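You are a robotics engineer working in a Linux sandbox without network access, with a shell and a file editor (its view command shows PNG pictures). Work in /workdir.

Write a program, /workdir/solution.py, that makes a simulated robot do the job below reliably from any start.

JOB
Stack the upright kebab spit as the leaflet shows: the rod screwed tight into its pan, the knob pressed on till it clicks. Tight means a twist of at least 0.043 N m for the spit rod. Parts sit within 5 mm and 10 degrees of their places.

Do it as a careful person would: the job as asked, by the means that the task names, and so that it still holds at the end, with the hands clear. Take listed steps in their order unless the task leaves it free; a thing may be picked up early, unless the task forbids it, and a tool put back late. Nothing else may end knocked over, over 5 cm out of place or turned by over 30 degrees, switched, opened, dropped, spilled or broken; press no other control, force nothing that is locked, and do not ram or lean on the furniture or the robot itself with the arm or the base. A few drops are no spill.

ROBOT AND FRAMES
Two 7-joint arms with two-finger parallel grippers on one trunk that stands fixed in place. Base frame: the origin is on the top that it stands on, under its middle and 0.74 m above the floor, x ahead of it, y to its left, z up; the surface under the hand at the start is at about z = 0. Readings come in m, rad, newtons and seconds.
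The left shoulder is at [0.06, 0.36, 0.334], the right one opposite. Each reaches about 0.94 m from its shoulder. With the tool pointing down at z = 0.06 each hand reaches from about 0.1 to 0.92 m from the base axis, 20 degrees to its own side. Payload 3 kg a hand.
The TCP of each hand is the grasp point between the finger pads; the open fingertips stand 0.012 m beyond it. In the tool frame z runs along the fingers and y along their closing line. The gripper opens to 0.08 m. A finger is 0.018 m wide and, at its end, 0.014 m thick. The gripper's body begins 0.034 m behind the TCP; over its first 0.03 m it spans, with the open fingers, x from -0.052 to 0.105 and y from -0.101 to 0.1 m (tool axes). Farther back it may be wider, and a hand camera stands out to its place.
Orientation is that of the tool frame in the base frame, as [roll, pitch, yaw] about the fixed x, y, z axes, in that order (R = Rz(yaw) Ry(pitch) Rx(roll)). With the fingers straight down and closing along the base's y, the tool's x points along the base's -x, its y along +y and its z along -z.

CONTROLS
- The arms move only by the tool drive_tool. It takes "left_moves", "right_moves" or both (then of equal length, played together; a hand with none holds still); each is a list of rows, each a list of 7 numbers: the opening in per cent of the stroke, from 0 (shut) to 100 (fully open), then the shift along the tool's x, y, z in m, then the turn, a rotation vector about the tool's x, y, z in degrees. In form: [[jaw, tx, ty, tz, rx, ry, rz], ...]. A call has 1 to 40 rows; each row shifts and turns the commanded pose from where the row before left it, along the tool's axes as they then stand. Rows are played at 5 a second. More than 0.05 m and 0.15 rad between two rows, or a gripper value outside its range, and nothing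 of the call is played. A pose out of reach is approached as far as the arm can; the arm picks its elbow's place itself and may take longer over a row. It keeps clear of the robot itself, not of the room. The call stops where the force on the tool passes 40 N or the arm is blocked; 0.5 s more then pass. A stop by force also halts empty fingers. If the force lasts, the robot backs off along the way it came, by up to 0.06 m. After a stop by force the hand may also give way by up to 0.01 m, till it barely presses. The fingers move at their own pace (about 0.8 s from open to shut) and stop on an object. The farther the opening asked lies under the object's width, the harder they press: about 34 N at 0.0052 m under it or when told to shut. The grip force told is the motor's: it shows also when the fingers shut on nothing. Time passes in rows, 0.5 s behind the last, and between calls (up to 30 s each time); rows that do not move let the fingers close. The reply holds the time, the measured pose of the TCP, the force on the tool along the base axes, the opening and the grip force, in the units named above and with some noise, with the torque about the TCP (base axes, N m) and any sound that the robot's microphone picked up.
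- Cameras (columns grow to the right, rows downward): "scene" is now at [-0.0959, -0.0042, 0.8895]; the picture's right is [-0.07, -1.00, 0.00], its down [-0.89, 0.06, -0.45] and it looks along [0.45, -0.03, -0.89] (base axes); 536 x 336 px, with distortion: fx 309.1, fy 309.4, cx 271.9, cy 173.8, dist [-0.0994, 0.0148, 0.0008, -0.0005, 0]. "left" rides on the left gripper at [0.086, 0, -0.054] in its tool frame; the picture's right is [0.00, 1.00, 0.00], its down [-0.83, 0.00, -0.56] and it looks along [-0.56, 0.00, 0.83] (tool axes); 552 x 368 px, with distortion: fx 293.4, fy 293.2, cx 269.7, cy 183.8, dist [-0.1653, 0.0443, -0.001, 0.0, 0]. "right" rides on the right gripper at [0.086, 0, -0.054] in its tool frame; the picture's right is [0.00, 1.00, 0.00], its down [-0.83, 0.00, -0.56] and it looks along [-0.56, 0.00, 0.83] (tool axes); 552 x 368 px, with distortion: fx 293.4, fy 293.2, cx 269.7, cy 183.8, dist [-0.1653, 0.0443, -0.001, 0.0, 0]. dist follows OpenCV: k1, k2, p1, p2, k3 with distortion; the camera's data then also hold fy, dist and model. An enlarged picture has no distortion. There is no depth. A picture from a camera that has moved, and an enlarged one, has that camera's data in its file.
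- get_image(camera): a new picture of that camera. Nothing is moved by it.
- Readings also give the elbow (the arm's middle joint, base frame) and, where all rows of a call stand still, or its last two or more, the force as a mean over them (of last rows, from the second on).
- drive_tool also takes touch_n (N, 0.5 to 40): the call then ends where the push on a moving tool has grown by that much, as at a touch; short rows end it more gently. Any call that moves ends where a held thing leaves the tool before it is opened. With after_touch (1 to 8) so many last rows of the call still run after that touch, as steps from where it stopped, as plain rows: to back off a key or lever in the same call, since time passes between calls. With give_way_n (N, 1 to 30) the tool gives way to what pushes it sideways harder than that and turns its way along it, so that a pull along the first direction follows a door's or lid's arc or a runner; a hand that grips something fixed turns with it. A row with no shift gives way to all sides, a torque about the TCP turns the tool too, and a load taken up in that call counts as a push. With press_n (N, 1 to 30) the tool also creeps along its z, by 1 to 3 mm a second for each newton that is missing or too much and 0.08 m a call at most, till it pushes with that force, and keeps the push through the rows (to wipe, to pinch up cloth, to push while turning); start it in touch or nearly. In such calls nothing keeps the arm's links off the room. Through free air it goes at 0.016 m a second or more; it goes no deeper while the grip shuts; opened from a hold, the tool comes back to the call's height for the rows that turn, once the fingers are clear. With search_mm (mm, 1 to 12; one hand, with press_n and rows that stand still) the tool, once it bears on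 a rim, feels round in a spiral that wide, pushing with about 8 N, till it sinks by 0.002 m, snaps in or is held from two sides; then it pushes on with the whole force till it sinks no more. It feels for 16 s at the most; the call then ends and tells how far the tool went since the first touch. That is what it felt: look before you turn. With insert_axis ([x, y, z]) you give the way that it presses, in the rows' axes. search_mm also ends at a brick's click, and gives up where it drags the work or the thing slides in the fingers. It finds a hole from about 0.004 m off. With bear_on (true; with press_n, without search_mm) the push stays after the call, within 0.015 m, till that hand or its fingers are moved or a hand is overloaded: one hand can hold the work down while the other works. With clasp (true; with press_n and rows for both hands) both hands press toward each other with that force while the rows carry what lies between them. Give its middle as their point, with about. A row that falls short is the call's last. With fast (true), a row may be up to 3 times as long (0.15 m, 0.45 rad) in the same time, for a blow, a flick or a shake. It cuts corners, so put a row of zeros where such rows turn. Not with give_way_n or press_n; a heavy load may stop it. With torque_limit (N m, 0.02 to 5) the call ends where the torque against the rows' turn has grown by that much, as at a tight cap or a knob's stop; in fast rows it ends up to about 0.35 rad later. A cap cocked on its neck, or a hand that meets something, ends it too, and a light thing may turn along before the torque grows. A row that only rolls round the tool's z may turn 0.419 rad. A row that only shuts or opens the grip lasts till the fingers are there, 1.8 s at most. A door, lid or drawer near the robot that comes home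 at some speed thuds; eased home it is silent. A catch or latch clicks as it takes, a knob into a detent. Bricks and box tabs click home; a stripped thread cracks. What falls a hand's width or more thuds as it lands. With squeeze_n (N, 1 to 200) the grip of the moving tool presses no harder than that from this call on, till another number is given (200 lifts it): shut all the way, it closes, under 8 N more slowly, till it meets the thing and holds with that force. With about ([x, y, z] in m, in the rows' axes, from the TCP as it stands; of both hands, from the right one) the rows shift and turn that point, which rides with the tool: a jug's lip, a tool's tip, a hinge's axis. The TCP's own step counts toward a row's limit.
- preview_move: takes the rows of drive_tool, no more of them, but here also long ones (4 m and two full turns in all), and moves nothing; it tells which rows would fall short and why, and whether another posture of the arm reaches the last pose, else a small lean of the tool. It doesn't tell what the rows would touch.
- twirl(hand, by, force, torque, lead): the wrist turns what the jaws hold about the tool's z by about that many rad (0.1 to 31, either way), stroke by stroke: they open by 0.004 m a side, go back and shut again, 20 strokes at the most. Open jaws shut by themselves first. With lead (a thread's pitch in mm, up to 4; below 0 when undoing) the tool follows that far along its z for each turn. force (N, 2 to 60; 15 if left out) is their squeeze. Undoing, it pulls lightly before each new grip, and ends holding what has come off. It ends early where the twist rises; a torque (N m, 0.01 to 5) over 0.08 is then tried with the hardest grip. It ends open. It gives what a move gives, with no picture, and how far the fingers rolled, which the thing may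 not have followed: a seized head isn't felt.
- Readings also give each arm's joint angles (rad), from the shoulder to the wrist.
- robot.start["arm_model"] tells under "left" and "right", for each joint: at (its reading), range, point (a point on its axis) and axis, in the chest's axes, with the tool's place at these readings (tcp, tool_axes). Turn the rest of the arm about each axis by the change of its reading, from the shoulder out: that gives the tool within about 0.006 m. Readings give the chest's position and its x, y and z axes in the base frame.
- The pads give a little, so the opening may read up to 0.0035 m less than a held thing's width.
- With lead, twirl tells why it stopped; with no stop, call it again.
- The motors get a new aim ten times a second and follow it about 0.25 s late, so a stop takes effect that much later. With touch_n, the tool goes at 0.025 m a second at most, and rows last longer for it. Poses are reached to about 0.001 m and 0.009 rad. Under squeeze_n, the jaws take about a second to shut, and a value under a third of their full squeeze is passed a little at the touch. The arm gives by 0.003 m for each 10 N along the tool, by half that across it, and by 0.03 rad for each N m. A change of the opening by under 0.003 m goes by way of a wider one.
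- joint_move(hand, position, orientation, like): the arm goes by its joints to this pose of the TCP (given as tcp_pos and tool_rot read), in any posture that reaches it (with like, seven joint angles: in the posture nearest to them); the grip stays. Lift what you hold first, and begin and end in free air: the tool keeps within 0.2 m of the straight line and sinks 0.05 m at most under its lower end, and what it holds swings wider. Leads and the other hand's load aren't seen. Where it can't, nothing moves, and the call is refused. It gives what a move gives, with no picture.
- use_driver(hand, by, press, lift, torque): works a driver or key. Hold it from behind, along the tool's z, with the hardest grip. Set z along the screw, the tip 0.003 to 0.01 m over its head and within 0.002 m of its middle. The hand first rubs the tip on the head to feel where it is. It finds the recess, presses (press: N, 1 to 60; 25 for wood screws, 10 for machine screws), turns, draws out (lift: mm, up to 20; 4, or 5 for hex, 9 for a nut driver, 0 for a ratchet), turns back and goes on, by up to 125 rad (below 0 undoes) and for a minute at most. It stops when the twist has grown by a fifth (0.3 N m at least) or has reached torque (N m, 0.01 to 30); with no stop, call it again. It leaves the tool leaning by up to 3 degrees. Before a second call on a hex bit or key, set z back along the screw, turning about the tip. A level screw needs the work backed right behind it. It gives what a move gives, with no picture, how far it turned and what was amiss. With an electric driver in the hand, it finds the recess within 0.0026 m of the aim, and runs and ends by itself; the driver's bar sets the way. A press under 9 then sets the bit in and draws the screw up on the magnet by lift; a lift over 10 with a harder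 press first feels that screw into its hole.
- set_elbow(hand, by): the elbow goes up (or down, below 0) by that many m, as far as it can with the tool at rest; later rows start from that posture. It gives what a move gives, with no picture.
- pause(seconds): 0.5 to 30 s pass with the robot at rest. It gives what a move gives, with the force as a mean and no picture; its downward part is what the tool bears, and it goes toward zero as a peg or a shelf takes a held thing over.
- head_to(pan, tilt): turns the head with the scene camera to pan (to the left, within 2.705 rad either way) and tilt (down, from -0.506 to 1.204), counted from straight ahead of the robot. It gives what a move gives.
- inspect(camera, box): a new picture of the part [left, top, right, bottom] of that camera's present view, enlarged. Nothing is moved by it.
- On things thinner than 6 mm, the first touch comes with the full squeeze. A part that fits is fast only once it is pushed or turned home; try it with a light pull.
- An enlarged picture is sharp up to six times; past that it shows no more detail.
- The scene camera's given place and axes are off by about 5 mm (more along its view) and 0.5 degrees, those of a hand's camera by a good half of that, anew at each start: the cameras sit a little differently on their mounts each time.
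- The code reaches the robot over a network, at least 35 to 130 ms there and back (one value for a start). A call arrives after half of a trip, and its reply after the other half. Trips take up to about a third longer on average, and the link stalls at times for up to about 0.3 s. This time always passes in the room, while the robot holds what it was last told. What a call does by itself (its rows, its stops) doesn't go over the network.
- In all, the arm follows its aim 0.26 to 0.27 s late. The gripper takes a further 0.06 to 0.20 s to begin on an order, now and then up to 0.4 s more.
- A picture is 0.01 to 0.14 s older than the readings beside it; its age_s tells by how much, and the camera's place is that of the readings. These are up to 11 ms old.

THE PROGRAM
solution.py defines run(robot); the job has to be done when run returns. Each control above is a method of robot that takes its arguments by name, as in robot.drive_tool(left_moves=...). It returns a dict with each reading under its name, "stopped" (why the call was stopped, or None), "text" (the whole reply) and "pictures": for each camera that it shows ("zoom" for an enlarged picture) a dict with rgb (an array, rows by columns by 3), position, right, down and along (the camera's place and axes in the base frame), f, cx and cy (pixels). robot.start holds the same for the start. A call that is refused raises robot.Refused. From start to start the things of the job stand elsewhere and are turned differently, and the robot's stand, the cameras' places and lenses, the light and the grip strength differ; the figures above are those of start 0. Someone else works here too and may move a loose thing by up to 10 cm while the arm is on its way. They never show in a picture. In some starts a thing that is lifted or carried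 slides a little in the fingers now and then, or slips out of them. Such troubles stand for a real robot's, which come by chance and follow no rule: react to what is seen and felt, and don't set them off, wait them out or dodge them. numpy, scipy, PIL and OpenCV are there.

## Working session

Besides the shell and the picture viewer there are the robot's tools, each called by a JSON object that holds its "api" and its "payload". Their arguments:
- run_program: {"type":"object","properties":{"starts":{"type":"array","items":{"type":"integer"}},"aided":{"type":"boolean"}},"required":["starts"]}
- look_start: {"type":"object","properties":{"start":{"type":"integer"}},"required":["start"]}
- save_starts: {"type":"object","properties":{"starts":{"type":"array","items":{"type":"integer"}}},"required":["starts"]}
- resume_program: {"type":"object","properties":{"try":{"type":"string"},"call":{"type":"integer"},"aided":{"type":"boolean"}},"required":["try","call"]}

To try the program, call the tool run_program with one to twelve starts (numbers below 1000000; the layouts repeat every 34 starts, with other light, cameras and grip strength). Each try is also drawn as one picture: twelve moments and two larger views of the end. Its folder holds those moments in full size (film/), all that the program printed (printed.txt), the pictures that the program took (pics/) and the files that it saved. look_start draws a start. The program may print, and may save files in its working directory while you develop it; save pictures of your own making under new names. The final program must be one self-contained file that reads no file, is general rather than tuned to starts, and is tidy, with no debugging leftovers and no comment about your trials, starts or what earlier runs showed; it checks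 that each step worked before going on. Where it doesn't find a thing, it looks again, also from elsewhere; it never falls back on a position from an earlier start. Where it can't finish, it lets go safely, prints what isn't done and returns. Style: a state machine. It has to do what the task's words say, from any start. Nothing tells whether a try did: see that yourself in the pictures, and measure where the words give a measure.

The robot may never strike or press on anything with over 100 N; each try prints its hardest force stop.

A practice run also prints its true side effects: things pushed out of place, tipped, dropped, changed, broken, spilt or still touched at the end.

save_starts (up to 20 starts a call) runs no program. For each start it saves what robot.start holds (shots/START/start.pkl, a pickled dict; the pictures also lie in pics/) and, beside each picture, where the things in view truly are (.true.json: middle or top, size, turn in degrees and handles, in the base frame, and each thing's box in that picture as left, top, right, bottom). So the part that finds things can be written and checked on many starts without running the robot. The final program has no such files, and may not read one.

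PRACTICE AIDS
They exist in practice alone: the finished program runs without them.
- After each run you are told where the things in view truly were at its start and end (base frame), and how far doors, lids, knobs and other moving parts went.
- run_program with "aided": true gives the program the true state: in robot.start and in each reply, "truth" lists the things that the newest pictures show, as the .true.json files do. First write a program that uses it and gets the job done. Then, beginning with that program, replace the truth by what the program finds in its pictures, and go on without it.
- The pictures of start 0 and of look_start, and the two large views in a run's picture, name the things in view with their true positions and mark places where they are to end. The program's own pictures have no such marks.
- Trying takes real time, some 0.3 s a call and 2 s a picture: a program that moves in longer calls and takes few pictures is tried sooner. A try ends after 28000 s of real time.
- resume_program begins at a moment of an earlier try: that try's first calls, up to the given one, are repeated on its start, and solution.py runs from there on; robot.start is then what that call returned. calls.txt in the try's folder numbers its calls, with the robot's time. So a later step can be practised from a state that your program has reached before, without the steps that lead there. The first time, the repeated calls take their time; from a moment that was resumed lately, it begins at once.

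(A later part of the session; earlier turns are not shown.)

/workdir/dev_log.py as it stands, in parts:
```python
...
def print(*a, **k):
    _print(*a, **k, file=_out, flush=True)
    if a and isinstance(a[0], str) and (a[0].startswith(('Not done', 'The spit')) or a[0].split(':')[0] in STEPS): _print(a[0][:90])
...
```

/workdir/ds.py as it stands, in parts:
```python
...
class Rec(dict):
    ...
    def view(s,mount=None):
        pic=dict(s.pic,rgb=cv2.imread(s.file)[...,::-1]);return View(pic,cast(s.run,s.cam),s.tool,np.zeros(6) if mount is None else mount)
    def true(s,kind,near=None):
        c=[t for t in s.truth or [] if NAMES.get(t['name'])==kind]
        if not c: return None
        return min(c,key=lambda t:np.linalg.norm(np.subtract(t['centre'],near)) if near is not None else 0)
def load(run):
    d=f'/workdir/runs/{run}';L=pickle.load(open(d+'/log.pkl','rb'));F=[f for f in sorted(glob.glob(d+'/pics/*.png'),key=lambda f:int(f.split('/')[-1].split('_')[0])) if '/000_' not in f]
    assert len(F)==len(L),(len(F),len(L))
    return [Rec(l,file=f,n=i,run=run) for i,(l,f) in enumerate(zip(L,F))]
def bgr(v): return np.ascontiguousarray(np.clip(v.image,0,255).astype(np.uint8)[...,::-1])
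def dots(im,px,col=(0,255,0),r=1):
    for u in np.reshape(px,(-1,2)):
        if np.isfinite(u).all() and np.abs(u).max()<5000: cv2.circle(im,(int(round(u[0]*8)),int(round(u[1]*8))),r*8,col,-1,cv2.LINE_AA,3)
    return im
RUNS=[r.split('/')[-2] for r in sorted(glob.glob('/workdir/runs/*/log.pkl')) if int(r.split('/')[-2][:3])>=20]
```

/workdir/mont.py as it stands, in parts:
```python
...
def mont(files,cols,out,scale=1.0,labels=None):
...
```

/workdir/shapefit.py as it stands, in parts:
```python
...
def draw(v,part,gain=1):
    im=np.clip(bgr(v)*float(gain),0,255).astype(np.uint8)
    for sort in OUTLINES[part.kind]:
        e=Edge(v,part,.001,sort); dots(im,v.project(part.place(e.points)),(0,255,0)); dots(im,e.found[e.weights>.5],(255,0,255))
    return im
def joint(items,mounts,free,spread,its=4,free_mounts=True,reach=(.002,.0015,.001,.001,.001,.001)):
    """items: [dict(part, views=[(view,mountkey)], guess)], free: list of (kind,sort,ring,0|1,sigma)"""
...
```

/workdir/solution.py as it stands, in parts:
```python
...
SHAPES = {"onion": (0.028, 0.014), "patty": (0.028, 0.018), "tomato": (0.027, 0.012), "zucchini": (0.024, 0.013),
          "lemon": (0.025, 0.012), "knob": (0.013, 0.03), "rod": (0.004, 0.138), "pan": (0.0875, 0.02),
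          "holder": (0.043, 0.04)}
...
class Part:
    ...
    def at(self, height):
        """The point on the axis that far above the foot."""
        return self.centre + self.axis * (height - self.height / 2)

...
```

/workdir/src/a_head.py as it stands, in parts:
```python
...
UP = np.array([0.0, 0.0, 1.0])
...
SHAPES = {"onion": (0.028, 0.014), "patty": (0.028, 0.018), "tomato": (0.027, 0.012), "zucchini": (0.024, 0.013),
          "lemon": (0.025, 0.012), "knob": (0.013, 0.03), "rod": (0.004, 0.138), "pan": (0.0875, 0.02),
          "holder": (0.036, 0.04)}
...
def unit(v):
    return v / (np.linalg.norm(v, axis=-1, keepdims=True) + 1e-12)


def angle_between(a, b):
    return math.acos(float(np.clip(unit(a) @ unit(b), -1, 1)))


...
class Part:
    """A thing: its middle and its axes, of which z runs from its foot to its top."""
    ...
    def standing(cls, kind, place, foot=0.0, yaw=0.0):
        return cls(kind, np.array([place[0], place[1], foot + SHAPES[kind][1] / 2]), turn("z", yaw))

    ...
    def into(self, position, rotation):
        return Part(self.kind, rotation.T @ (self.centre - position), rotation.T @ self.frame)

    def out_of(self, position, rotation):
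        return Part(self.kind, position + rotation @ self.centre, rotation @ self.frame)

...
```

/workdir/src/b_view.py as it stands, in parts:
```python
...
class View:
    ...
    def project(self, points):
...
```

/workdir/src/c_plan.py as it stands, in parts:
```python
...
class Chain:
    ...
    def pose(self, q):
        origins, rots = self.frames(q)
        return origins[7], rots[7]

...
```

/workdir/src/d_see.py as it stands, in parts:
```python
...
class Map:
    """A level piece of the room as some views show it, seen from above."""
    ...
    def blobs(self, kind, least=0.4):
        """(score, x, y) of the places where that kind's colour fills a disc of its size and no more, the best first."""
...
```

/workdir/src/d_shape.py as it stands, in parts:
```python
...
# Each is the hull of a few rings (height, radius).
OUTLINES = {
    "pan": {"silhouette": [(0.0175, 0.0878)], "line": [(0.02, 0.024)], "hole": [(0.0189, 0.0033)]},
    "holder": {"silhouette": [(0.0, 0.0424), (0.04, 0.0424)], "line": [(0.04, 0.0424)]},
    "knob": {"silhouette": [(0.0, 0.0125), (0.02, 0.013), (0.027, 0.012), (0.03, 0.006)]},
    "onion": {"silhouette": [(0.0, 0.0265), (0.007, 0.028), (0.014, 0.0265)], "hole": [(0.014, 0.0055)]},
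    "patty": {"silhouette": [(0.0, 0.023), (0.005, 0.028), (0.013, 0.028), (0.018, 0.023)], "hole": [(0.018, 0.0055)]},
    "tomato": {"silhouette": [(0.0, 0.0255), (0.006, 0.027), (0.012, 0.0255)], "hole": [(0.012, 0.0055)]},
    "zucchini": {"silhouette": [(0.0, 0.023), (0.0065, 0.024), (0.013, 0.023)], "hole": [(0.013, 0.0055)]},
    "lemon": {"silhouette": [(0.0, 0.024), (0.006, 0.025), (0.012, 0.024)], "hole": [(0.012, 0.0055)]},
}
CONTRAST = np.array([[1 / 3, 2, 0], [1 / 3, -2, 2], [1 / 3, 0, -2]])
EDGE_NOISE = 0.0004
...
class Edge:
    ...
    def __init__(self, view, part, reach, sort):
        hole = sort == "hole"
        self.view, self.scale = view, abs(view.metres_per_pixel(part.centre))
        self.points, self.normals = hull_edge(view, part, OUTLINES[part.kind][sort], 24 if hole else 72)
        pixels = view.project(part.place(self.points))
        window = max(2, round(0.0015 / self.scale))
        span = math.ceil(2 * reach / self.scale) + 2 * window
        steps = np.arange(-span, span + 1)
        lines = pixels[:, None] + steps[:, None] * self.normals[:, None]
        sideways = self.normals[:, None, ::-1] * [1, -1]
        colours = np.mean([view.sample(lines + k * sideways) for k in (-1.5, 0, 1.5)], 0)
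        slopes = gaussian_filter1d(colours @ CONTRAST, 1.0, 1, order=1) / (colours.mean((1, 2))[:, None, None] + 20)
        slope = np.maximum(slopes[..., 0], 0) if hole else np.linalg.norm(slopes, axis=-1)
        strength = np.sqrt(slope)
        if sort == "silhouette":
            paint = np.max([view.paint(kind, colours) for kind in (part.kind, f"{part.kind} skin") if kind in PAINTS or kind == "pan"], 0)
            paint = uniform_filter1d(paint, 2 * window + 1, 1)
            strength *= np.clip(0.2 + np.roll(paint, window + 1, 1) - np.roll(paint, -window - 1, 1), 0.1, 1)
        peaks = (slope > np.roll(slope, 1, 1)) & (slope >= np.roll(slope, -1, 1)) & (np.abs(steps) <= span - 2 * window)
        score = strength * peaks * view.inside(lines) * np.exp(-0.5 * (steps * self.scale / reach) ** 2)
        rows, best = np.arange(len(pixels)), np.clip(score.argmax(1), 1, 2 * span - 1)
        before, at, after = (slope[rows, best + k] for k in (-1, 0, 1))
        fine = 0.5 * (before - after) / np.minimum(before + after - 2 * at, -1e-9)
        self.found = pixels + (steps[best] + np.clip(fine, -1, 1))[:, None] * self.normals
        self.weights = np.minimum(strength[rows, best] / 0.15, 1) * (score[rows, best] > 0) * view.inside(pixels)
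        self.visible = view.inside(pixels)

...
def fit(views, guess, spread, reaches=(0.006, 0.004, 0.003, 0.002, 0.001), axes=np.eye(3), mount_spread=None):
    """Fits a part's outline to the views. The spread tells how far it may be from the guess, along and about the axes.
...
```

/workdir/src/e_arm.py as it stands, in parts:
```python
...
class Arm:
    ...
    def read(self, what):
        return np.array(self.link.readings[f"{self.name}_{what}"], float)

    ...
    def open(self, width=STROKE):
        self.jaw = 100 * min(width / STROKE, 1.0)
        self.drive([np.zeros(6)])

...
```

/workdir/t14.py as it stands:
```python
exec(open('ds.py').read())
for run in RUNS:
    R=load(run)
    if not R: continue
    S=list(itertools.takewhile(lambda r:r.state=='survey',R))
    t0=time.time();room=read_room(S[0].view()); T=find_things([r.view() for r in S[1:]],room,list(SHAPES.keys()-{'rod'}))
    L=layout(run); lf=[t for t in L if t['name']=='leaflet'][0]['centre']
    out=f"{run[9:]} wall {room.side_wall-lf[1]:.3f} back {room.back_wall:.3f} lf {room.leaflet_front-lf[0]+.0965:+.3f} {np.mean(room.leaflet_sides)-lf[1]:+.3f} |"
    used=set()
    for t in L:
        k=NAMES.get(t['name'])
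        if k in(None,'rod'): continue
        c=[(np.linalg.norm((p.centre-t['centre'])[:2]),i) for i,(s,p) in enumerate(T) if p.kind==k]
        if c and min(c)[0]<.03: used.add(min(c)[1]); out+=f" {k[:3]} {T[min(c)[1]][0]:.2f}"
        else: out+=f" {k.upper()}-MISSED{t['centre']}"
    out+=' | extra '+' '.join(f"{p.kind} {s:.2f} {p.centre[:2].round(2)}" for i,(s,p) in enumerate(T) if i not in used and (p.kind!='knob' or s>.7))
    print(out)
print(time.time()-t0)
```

```bash
cd /workdir && sed -i 's/"silhouette": \[(0.0175, 0.0878)\]/"silhouette": [(0.018, 0.088)]/' src/d_shape.py && sed -i 's/"pan": (0.0875, 0.02)/"pan": (0.088, 0.02)/' src/a_head.py
cat > t20.py <<'E'
exec(open('shapefit.py').read())
M=pickle.load(open('tmp/mounts.pkl','rb'))
def groups(kinds):
  for run in RUNS[:6]:
    R=load(run)
    for i,r in enumerate(R):
        if r.state=='grasp' and r.kind in kinds and R[i-1].state=='examine' and R[i-2].state=='examine':
            H=[h for h in R[i+1:i+3] if h.state=='carry' and h.control=='inspect']
            yield run,R[i-2:i+1],(H[0] if H else None)
LYING=[.01,.01,.006,.15,.15,0]
def locate(V,kind,near):
    b=Map(V[:1],near[:2]-.08,near[:2]+.08,.014).blobs(kind)
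    if not b: return None,None
    s,x,y=min(b,key=lambda b:np.hypot(*(b[1:]-near[:2])))
    if kind=='holder':
        r=[fit(V,Part.standing(kind,(x,y),0,yaw),[.01,.01,0,0,0,.3]) for yaw in (0,.52,1.05)]; p,_,sup=max(r,key=lambda r:r[2].mean())
    else: p,_,sup=fit(V,Part.standing(kind,(x,y),.004*(kind!='knob')),LYING)
    return p,sup
if __name__=='__main__':
  ims=[];items=[]
  for run,G,H in groups(sys.argv[1].split(',')):
    V=[r.view(M[run,r.cam]) for r in G]; kind=G[0].kind; t=G[2].true(kind,G[2].part[0]); kind={'rod':'holder'}.get(kind,kind)
    p,sup=locate(V,kind,np.array(t['centre']))
    if p is None: print(run,kind,'NOT FOUND'); continue
    print(run[9:],G[0].n,kind,((p.centre-t['centre'])*1000).round(1),'tilt',t['tilt'],round(np.degrees(angle_between(p.axis,UP)),1),sup.round(2).tolist())
    ims.append(cv2.getRectSubPix(draw(V[0],p),(300,300),tuple(V[0].project(p.centre))))
  mont(ims[:24],6,'tmp/a.png')
E
python3 t20.py patty,knob
```

```text
0 39 patty [-0.2  1.   0.4] tilt 0 2.5 [[1.0, 0.99, 1.0], [1.0, 1.0, 1.0]]
0 53 patty [-0.5 -1.3 -0.2] tilt 0 2.6 [[0.96, 0.92, 0.92], [1.0, 1.0, 1.0]]
0 67 patty [-0.2 -1.  -0.2] tilt 0 1.9 [[0.97, 1.0, 1.0], [1.0, 1.0, 1.0]]
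0 81 knob [ 0.  -1.1 -0.6] tilt 0 2.7 [[0.75, 0.92, 0.93]]
1 37 patty [-0.4 -0.9 -0.5] tilt 13 11.4 [[1.0, 0.95, 0.96], [1.0, 1.0, 1.0]]
1 59 patty [-0.5 -1.1 -0.5] tilt 0 1.6 [[0.93, 0.95, 0.95], [1.0, 1.0, 1.0]]
1 81 patty [-0.9 -0.9 -0.4] tilt 0 2.3 [[1.0, 1.0, 1.0], [1.0, 1.0, 1.0]]
1 95 knob [ 0.  -1.  -0.9] tilt 0 3.6 [[0.88, 0.67, 0.97]]
2 39 patty [ 1.3 -0.5  1.3] tilt 14 12.9 [[0.93, 0.86, 0.86], [1.0, 1.0, 1.0]]
2 53 patty [ 0.9 -0.1  0.9] tilt 0 1.4 [[1.0, 1.0, 1.0], [1.0, 0.96, 1.0]]
2 67 patty [ 1.1 -0.4  0.9] tilt 0 2.4 [[0.99, 0.98, 1.0], [1.0, 1.0, 1.0]]
2 81 knob [ 1.6 -1.2  0.4] tilt 0 11.3 [[0.65, 0.77, 0.88]]
3 37 patty [-0.6 -0.7  0.3] tilt 0 1.9 [[0.89, 0.91, 0.89], [1.0, 1.0, 1.0]]
3 51 patty [ 0.   0.7 -0.3] tilt 0 2.1 [[1.0, 1.0, 0.98], [1.0, 1.0, 1.0]]
3 65 patty [-0.7  0.2 -0.1] tilt 0 2.8 [[0.99, 0.98, 1.0], [1.0, 1.0, 1.0]]
3 79 knob [-0.4  0.7 -0.5] tilt 0 2.7 [[0.9, 0.99, 0.89]]
5 37 patty [-0.4 -0.5 -0.9] tilt 0 1.0 [[0.99, 1.0, 1.0], [1.0, 1.0, 1.0]]
5 51 patty [-0.2  1.4  0. ] tilt 0 1.7 [[0.95, 0.88, 0.92], [1.0, 1.0, 1.0]]
5 65 patty [-0.1 -0.5 -0.1] tilt 0 2.5 [[0.97, 1.0, 0.96], [1.0, 1.0, 1.0]]
5 79 knob [-4.5 70.6 -0.6] tilt 0 2.3 [[0.88, 0.76, 0.13]]
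5 87 knob [ 0.1 -0.1 -1. ] tilt 0 1.4 [[0.84, 0.89, 0.89]]
7 37 patty [-1.4  0.6 -0. ] tilt 0 2.4 [[0.99, 1.0, 0.99], [1.0, 1.0, 1.0]]
7 51 patty [ 0.6  0.2 -0.3] tilt 0 2.6 [[0.96, 0.98, 1.0], [1.0, 1.0, 1.0]]
7 65 patty [-1.4  0.8 -0.1] tilt 0 2.1 [[1.0, 0.99, 1.0], [1.0, 1.0, 1.0]]
7 79 knob [ 0.2  0.5 -1. ] tilt 0 2.6 [[0.71, 0.75, 0.77]]
7 87 knob [ 1.   0.3 -0.9] tilt 0 9.9 [[0.65, 0.81, 0.83]]
```

View /workdir/tmp/a.png

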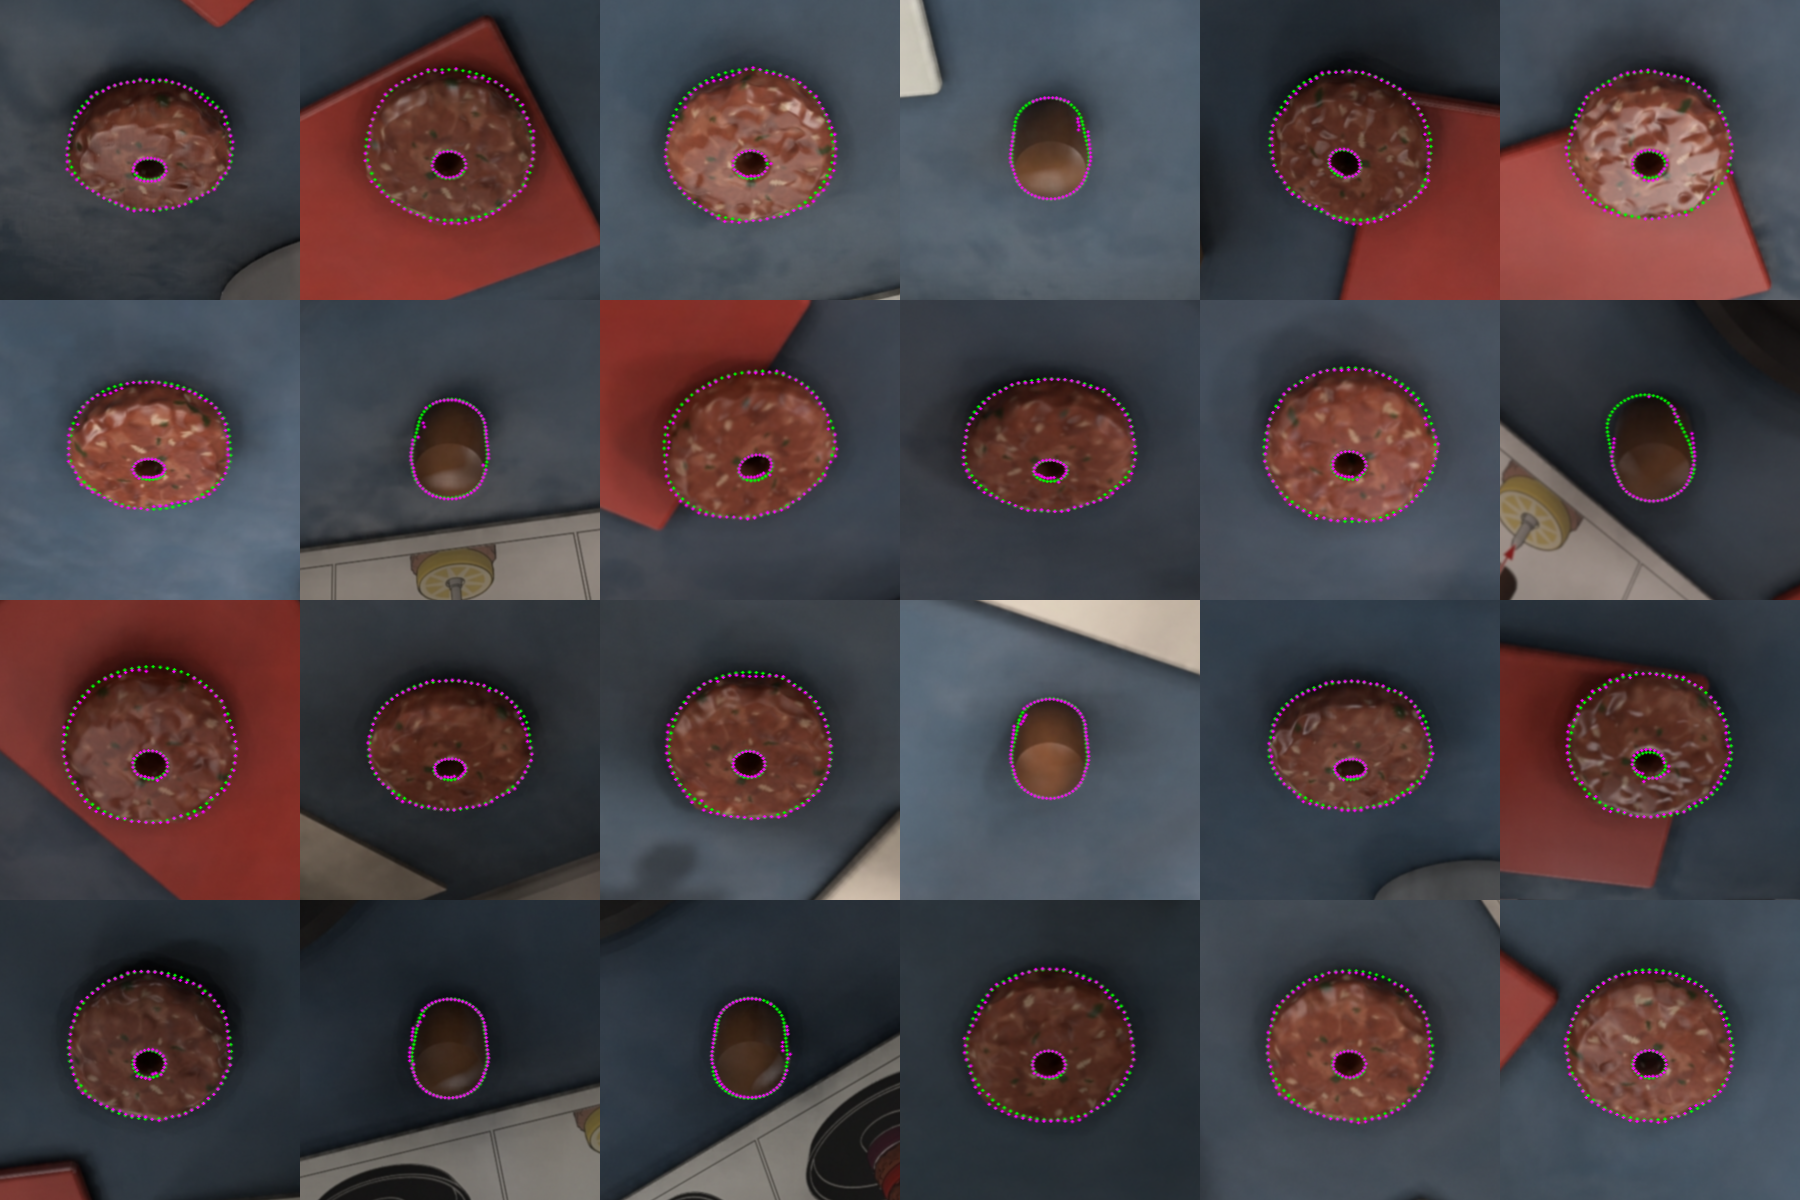

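```bash
cd /workdir && python3 - <<'E'
s=open('src/d_shape.py').read()
s=s.replace('"knob": {"silhouette": [(0.0, 0.0125), (0.02, 0.013), (0.027, 0.012), (0.03, 0.006)]}','"knob": {"silhouette": [(0.0, 0.012), (0.008, 0.013), (0.026, 0.0125), (0.03, 0.006)], "line": [(0.026, 0.012)]}')
s=s.replace('''colours.mean((1, 2))[:, None, None] + 20)''','''colours.mean((1, 2))[:, None, None] + 10)''').replace("strength[rows, best] / 0.15","strength[rows, best] / 0.12")
open('src/d_shape.py','w').write(s)
E
cat > t21.py <<'E'
__name__='x';exec(open('t20.py').read())
def held_guess(H):
    c,a=H.held; c=c*[1,0,1]; a=unit(a*[1,0,1]); p=Part(H.kind,c,np.stack([np.cross([0,1,0],a),[0,1,0],a],1)); return p.out_of(*H.tool)
if 'run' in sys.argv:
 ims=[]
 for kind in sys.argv[1].split(','):
  items=[];hs=[]
  for run,G,H in groups([kind]):
    V=[r.view(M[run,r.cam]) for r in G]; t=G[2].true(kind,G[2].part[0])
    p,sup=locate(V,kind,np.array(t['centre']))
    if p is None or sup.min()<.4: continue
    if t['tilt']==0:
        g=Part.standing(kind,p.centre,t['foot_top_z'][0]); items.append(dict(part=g,guess=g,views=[(v,(run,G[0].cam)) for v in V],spread=[.01,.01,.0004,0,0,0]))
    if H and H.held:
        v=H.view(M[run,H.cam]); g=held_guess(H); p,_,sup=fit([v],g,[.003,.001,.002,.02,.1,0],axes=H.tool[1])
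        items.append(dict(part=p,guess=g,views=[(v,(run,H.cam))],spread=[.001,.001,.0007,.02,.02,0])); hs.append(items[-1])
  O=OUTLINES[kind]; free=[(kind,s,i,1,.002) for s in O for i in range(len(O[s]))]+[(kind,s,0,0,.001) for s in O if s!='silhouette']
  if kind=='knob': free+=[(kind,'silhouette',2,0,.001)]
  joint(items,dict(M),free,None,its=5,free_mounts=False)
  for I in hs[:4]:
    v=I['views'][0][0]; ims.append(cv2.resize(draw(v,I['part'])[50:350,80:470],None,fx=1,fy=1))
 mont(ims,4,'tmp/a.png',.9)
E
time python3 t21.py onion,patty,tomato,zucchini,lemon,knob run
```

```text
onion {'silhouette': [(0.0, 0.0267), (0.007, 0.02812), (0.014, 0.02623)], 'hole': [(0.0132, 0.00512)]}
{('onion', 'silhouette'): 0.175, ('onion', 'hole'): 0.114}
patty {'silhouette': [(0.0, 0.02286), (0.005, 0.02777), (0.013, 0.02827), (0.018, 0.0237)], 'hole': [(0.01742, 0.00537)]}
{('patty', 'silhouette'): 0.376, ('patty', 'hole'): 0.184}
tomato {'silhouette': [(0.0, 0.02587), (0.006, 0.02734), (0.012, 0.02628)], 'hole': [(0.0113, 0.00512)]}
{('tomato', 'silhouette'): 0.203, ('tomato', 'hole'): 0.086}
zucchini {'silhouette': [(0.0, 0.02312), (0.0065, 0.02424), (0.013, 0.02237)], 'hole': [(0.01191, 0.00512)]}
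{('zucchini', 'silhouette'): 0.139, ('zucchini', 'hole'): 0.094}
lemon {'silhouette': [(0.0, 0.02385), (0.006, 0.02544), (0.012, 0.02434)], 'hole': [(0.01122, 0.00512)]}
{('lemon', 'silhouette'): 0.202, ('lemon', 'hole'): 0.079}
knob {'silhouette': [(0.0, 0.01264), (0.008, 0.01375), (0.02601, 0.01208), (0.03, 0.00556)], 'line': [(0.02681, 0.0115)]}
{('knob', 'silhouette'): 0.195, ('knob', 'line'): 0.076}
real	0m22.047s
user	0m21.643s
sys	0m0.548s
```

View /workdir/tmp/a.png

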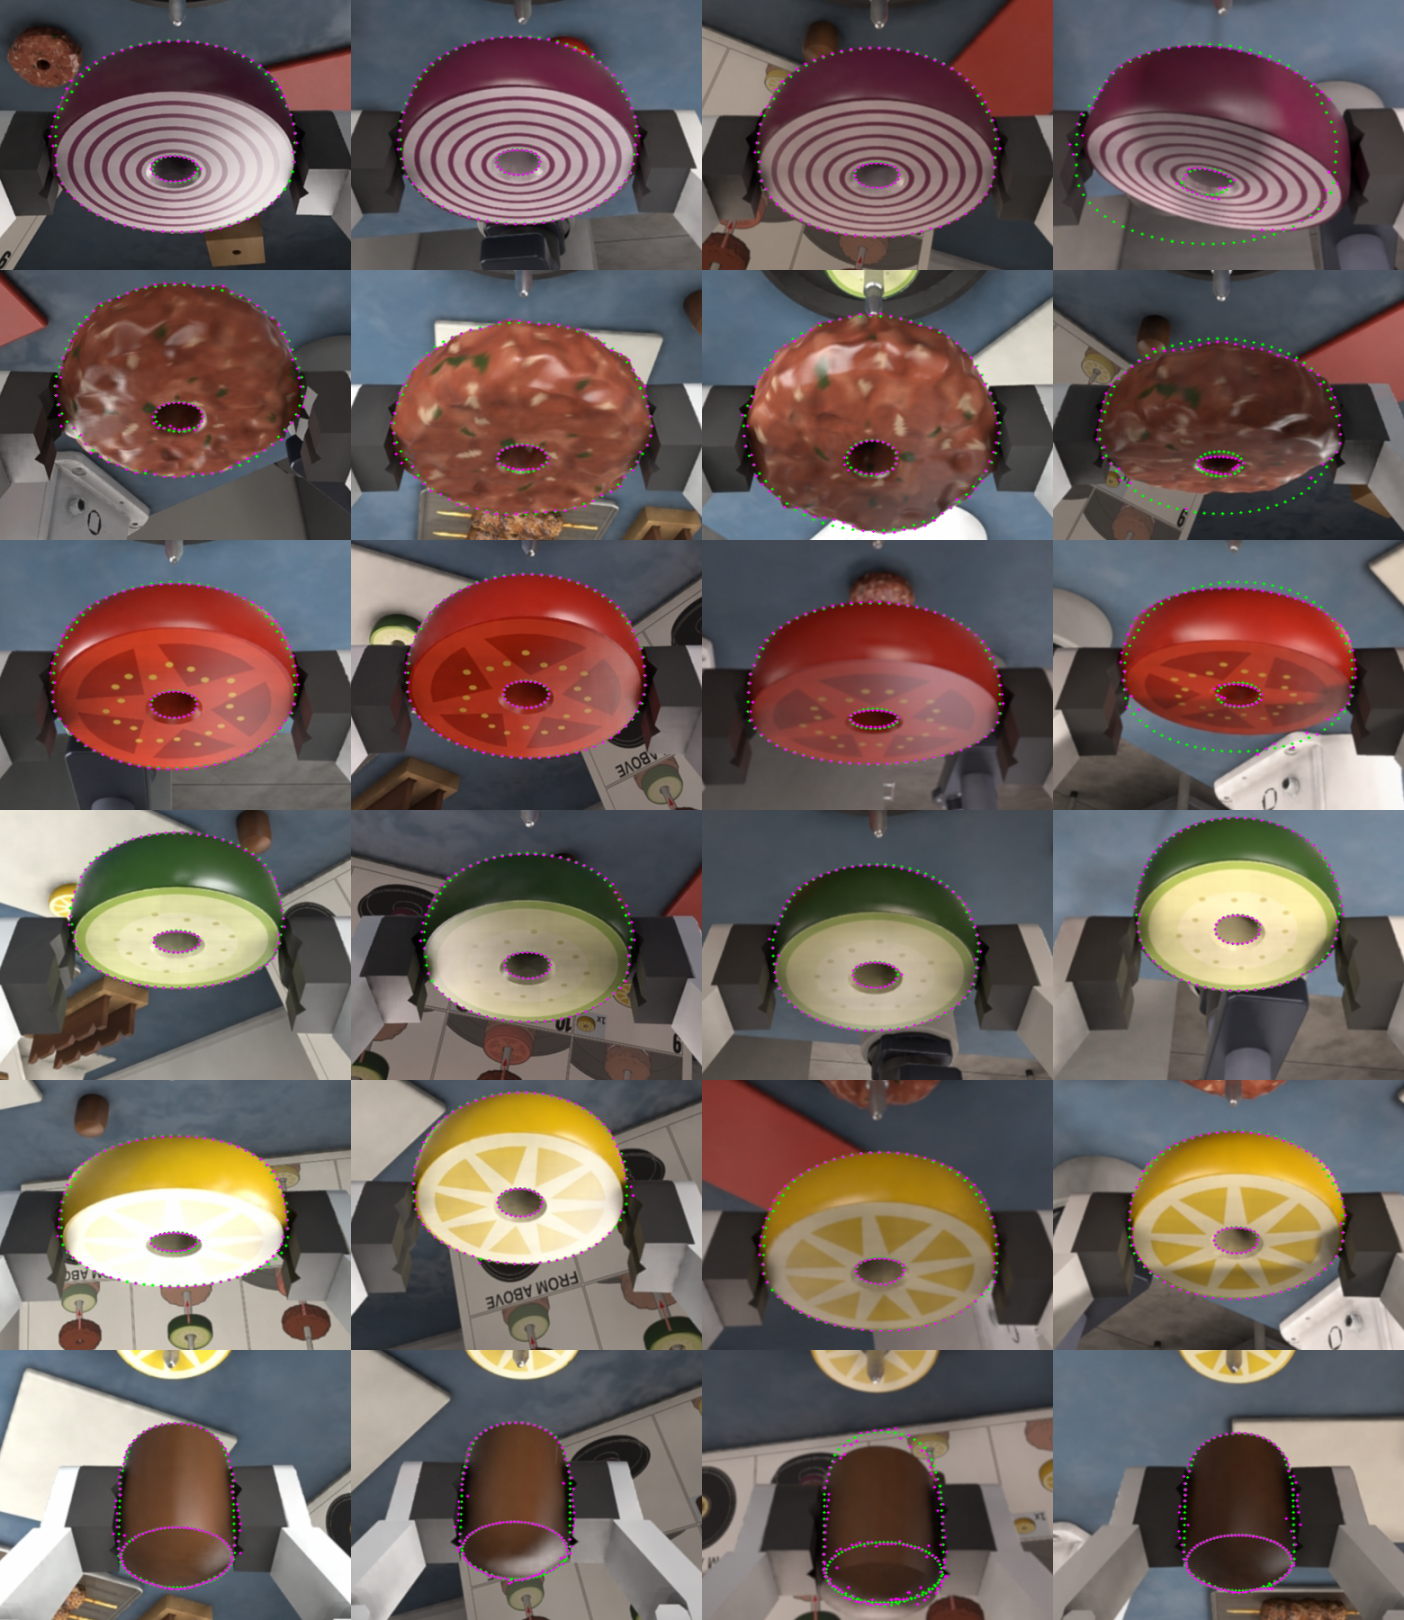

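```bash
cd /workdir && python3 - <<'E'
s=open('src/d_shape.py').read()
a=s.index('OUTLINES = {');b=s.index('CONTRAST')
s=s[:a]+'''OUTLINES = {
    "pan": {"silhouette": [(0.018, 0.088)], "line": [(0.02, 0.024)], "hole": [(0.0189, 0.0033)]},
    "holder": {"silhouette": [(0.0, 0.0424), (0.04, 0.0424)], "line": [(0.04, 0.0424)]},
    "knob": {"silhouette": [(0.0, 0.0125), (0.01, 0.0135), (0.0268, 0.012), (0.03, 0.0055)], "line": [(0.0268, 0.0115)]},
    "patty": {"silhouette": [(0.0, 0.023), (0.005, 0.028), (0.013, 0.028), (0.018, 0.0235)], "hole": [(0.0174, 0.0054)]},
} | {
    kind: {"silhouette": [(h * k / 4, r - 0.0004 * (k - 2) ** 2) for k in range(5)],
           "line": [(h, r - 0.0016)], "hole": [(h - 0.0008, 0.0051)]}
    for kind, (r, h) in SHAPES.items() if kind in ("onion", "tomato", "zucchini", "lemon")
}
'''+s[b:]
open('src/d_shape.py','w').write(s)
s=open('t21.py').read()
s=s.replace("[.003,.001,.002,.02,.1,0]","[.003,.002,.003,.15,.15,0]").replace("items.append(dict(part=p,guess=g,views=[(v,(run,H.cam))],spread=[.001,.001,.0007,.02,.02,0]))","items.append(dict(part=p,guess=g,views=[(v,(run,H.cam))],spread=[.002,.002,.002,.15,.15,0],tool=H.tool,sup=sup,H=H,tilt=t['tilt']))")
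s=s.replace("  for I in hs[:4]:","""  for I in hs[:6]:
    d=I['tool'][1].T@(I['part'].centre-I['guess'].centre); a=I['tool'][1].T@(I['part'].axis-I['guess'].axis); print('   ',I['H'].run[9:],(d*1000).round(1),np.degrees(a[:2]).round(1),I['tilt'],I['sup'].ravel().round(2))
  for I in hs[2:4]:""")
open('t21.py','w').write(s)
E
time python3 t21.py onion,patty,tomato,zucchini,lemon,knob run
```

```text
onion {'silhouette': [(0.0, 0.02668), (0.0035, 0.0276), (0.007, 0.02799), (0.0105, 0.02789), (0.014, 0.02614)], 'line': [(0.01402, 0.02613)], 'hole': [(0.01305, 0.00511)]}
{('onion', 'silhouette'): 0.154, ('onion', 'line'): 0.068, ('onion', 'hole'): 0.082}
    0 [ 0.9 -0.4 -0.8] [-0.4 -0.9] 0 [0.94 1.   1.  ]
    1 [0.3 1.  0.6] [ 0.1 -0.3] 0 [1. 1. 1.]
    2 [ 1.4 -0.  -0.3] [-0.1 -0.3] 0 [0.99 1.   1.  ]
    3 [-1.1  0.8 -1.6] [ -9.3 -10.9] 14 [1. 1. 1.]
    5 [ 0.8  0.2 -0.2] [ 0.3 -0.2] 0 [0.99 1.   1.  ]
    7 [ 1.4 -0.8 -0.1] [-0.4  0.7] 0 [0.97 1.   1.  ]
patty {'silhouette': [(0.0, 0.02401), (0.005, 0.02774), (0.013, 0.02821), (0.018, 0.02435)], 'hole': [(0.01741, 0.00538)]}
{('patty', 'silhouette'): 0.35, ('patty', 'hole'): 0.163}
    0 [-0.1 -1.5 -0. ] [-1.  -0.1] 0 [0.98 1.  ]
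    0 [ 0.6  0.1 -0.2] [-1.7  0.5] 0 [1. 1.]
    0 [-0.5  0.4  0.1] [-0.8  0.2] 0 [0.99 1.  ]
    1 [ 0.9 -0.4  0.1] [-14.2  -0.3] 13 [0.99 1.  ]
    1 [0.9 1.1 0.2] [-1.4 -0.2] 0 [1. 1.]
    1 [0.4 1.3 0.8] [-1.1 -1. ] 0 [1. 1.]
tomato {'silhouette': [(0.0, 0.02593), (0.003, 0.02695), (0.006, 0.0272), (0.009, 0.0272), (0.012, 0.02604)], 'line': [(0.01215, 0.0259)], 'hole': [(0.01109, 0.00511)]}
{('tomato', 'silhouette'): 0.185, ('tomato', 'line'): 0.212, ('tomato', 'hole'): 0.077}
    0 [ 0.1  0.3 -1. ] [-0.5  0.1] 0 [0.99 1.   1.  ]
    1 [ 0.3  0.1 -0.2] [-0.3  0.1] 0 [1. 1. 1.]
    2 [ 0.7  1.3 -0.4] [ 0.1 -0.3] 0 [0.96 1.   1.  ]
    3 [-0.5 -0.2 -0.5] [-11.4  -3.1] 11 [0.98 1.   1.  ]
    5 [1.1 0.2 0.7] [-0.2 -0.2] 0 [1. 1. 1.]
    7 [ 0.7 -0.2 -0.2] [-0.1  0.3] 0 [0.99 1.   1.  ]
zucchini {'silhouette': [(0.0, 0.02303), (0.00325, 0.02393), (0.0065, 0.02421), (0.00975, 0.02305), (0.013, 0.02237)], 'line': [(0.0129, 0.02244)], 'hole': [(0.01192, 0.00511)]}
{('zucchini', 'silhouette'): 0.123, ('zucchini', 'line'): 0.073, ('zucchini', 'hole'): 0.082}
    0 [-1.7 -0.3  0.3] [-0.1 -0.1] 0 [0.99 1.   1.  ]
    1 [ 1.   0.2 -1. ] [-0.4 -0.2] 0 [0.97 1.   1.  ]
    2 [-0.1 -0.2  0.6] [-0.1  0.1] 0 [1. 1. 1.]
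    3 [ 2.2 -0.7 -0.1] [ 0.3 -0.2] 0 [1. 1. 1.]
    5 [0.8 0.2 0.7] [-0. -0.] 0 [1. 1. 1.]
    7 [ 0.4 -0.6 -0.2] [ 0.2 -0.6] 0 [0.99 1.   1.  ]
lemon {'silhouette': [(0.0, 0.02378), (0.003, 0.025), (0.006, 0.0253), (0.009, 0.02526), (0.012, 0.02409)], 'line': [(0.01234, 0.02358)], 'hole': [(0.01109, 0.00511)]}
{('lemon', 'silhouette'): 0.188, ('lemon', 'line'): 0.143, ('lemon', 'hole'): 0.063}
    0 [-0.6 -0.8 -0.1] [-0.2  0.1] 0 [0.84 1.   1.  ]
    1 [ 0.4 -0.9 -0. ] [-0.3 -0.2] 0 [0.94 1.   1.  ]
    2 [ 1.7 -0.2 -0.6] [ 0.2 -0.1] 0 [1. 1. 1.]
    3 [ 0.8 -0.8  0.3] [0. 0.] 0 [0.99 1.   1.  ]
    5 [-0.1  0.1  0.7] [-0.1  0.1] 0 [1. 1. 1.]
    7 [ 0.5 -0.5 -0.1] [0.2 0.4] 0 [1. 1. 1.]
knob {'silhouette': [(0.0, 0.01271), (0.01, 0.01378), (0.02613, 0.01191), (0.03, 0.00523)], 'line': [(0.0267, 0.0115)]}
{('knob', 'silhouette'): 0.18, ('knob', 'line'): 0.077}
    0 [-0.3 -0.3 -0.6] [0.1 0.1] 0 [0.95 0.99]
    1 [ 0.6 -1.1  0. ] [ 0.3 -0.6] 0 [0.84 1.  ]
    2 [-2.4 -1.   3.5] [ 2.3 -4.1] 0 [0.94 0.93]
    3 [-0.1 -0.5 -1.7] [-0.  -0.4] 0 [0.79 1.  ]
    5 [-0.7 -0.5  0. ] [ 0.4 -0.5] 0 [0.92 0.98]
    7 [ 0.3 -0.1 -1.1] [-0.4 -0.2] 0 [0.84 1.  ]
real	0m26.841s
user	0m26.614s
sys	0m0.424s
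```

```bash
cd /workdir && python3 - <<'E'
s=open('src/d_shape.py').read()
a=s.index('OUTLINES = {');b=s.index('CONTRAST')
s=s[:a]+'''OUTLINES = {
    "pan": {"silhouette": [(0.018, 0.088)], "line": [(0.02, 0.024)], "hole": [(0.0189, 0.0033)]},
    "holder": {"silhouette": [(0.0, 0.0424), (0.04, 0.0424)], "line": [(0.04, 0.0424)]},
    "knob": {"silhouette": [(0.0, 0.0126), (0.01, 0.0134), (0.0267, 0.0118), (0.03, 0.0052)], "line": [(0.0267, 0.0115)]},
    "patty": {"silhouette": [(0.0, 0.024), (0.005, 0.028), (0.013, 0.028), (0.018, 0.024)], "hole": [(0.0174, 0.0054)]},
}
for _kind, _face in {"onion": 0.0262, "tomato": 0.026, "zucchini": 0.0224, "lemon": 0.0238}.items():
    _radius, _height = SHAPES[_kind]
    OUTLINES[_kind] = {"silhouette": [(_height * (1 + s) / 2, _radius + (_face - _radius) * s * s) for s in np.linspace(-1, 1, 5)],
                       "line": [(_height, _face)], "hole": [(_height - 0.0009, 0.0051)]}
'''+s[b:]
open('src/d_shape.py','w').write(s)
E
cat > t22.py <<'E'
sys_argv=None
import sys; sys.argv=sys.argv[:1]; exec(open('t21.py').read())
ims=[]
for run,G,H in groups(['knob']):
    if H and run[-1] in '27':
        v=H.view(M[run,H.cam]); g=held_guess(H); p,_,sup=fit([v],g,[.003,.002,.003,.15,.15,0],axes=H.tool[1]); ims.append(draw(v,p)); print(g.into(*H.tool).centre,p.into(*H.tool).centre,H.true('knob'),p.centre,sup)
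for run,G,H in groups(['rod']):
    V=[r.view(M[run,r.cam]) for r in G]; t=G[2].true('rod'); p,sup=locate(V,'holder',np.array(t['centre']))
    print(run,G[0].cam,((p.centre-t['centre'])*1000).round(1)[:2],sup.round(2).tolist()); 
    if len(ims)<6: ims.append(draw(V[len(ims)%3],p))
mont(ims,3,'tmp/a.png')
E
python3 t22.py
```

```text
[-0.0008 -0.      0.0033] [-0.0033 -0.0009  0.0068] {'name': 'spit knob', 'centre': [0.355, 0.097, 0.202], 'size': [0.027, 0.026, 0.03], 'yaw': 75.0, 'tilt': 0, 'foot_top_z': [0.187, 0.217]} [0.3571 0.0959 0.1983] [[0.9047]
 [0.8826]]
[0.0003 0.     0.0071] [ 0.0008 -0.0001  0.0059] {'name': 'spit knob', 'centre': [0.286, -0.046, 0.202], 'size': [0.027, 0.026, 0.03], 'yaw': -108.0, 'tilt': 0, 'foot_top_z': [0.187, 0.217]} [ 0.286  -0.0457  0.2026] [[0.8224]
 [1.    ]]
020_start0 right [0.4 0.9] [[0.95, 0.96, 0.92], [0.97, 0.99, 0.99]]
020_start1 right [-0.  -1.6] [[0.92, 0.97, 0.97], [0.99, 0.94, 0.99]]
020_start2 left [-0.3 -0.5] [[0.97, 0.96, 0.98], [0.97, 0.99, 0.97]]
020_start3 right [-0.3 -0.4] [[0.95, 0.95, 0.96], [1.0, 0.89, 0.99]]
020_start5 right [-0.1  0.9] [[0.92, 0.94, 0.95], [0.93, 0.97, 0.99]]
020_start7 right [-0.7  1. ] [[0.97, 0.98, 0.89], [1.0, 1.0, 1.0]]
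```

View /workdir/tmp/a.png

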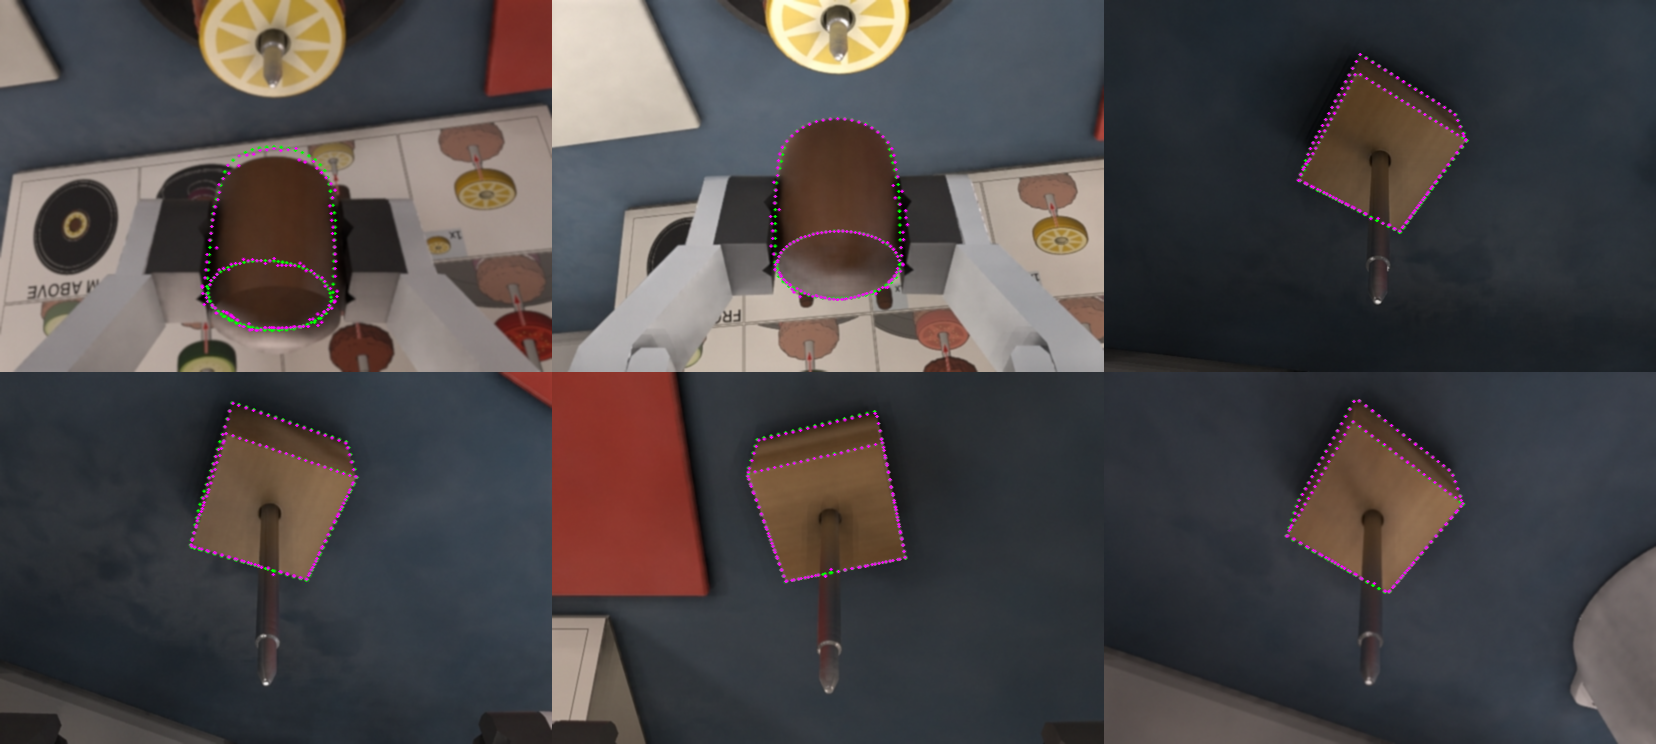

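```bash
cd /workdir && cat > t23.py <<'E'
exec(open('shapefit.py').read())
M=pickle.load(open('tmp/mounts.pkl','rb'))
A=[];B=[];C=[]
for run in RUNS[:6]:
    R=load(run); H=[r for r in R if r.state=='carry' and r.kind=='rod' and r.control=='inspect'][0]; S=[r for r in R if r.state=='seat_rod']
    def rod(H):
        c,a=H.held; c=c*[1,0,1]; a=unit(a*[1,0,1]); return Part('rod',c,np.stack([np.cross([0,1,0],a),[0,1,0],a],1)).out_of(*H.tool)
    v=H.view(M[run,H.cam]); im=bgr(v); p=rod(H); dots(im,v.project(np.array([p.at(h) for h in(0,.011,.121,.138)]))+[28,0]); A.append(im[:,126:426])
    for L,s in zip((B,C),S):
        v=s.view(M[run,s.cam]); im=np.clip(bgr(v)*1.5,0,255).astype(np.uint8); p=rod(s); dots(im,v.project(np.array([p.at(h) for h in(0,.011)]))+[38,0]); L.append(im[100:,126:426])
cv2.imwrite('tmp/a.png',np.vstack([np.hstack(x) for x in (A,B,C)]))
E
python3 t23.py
```

```text
(no output)
```

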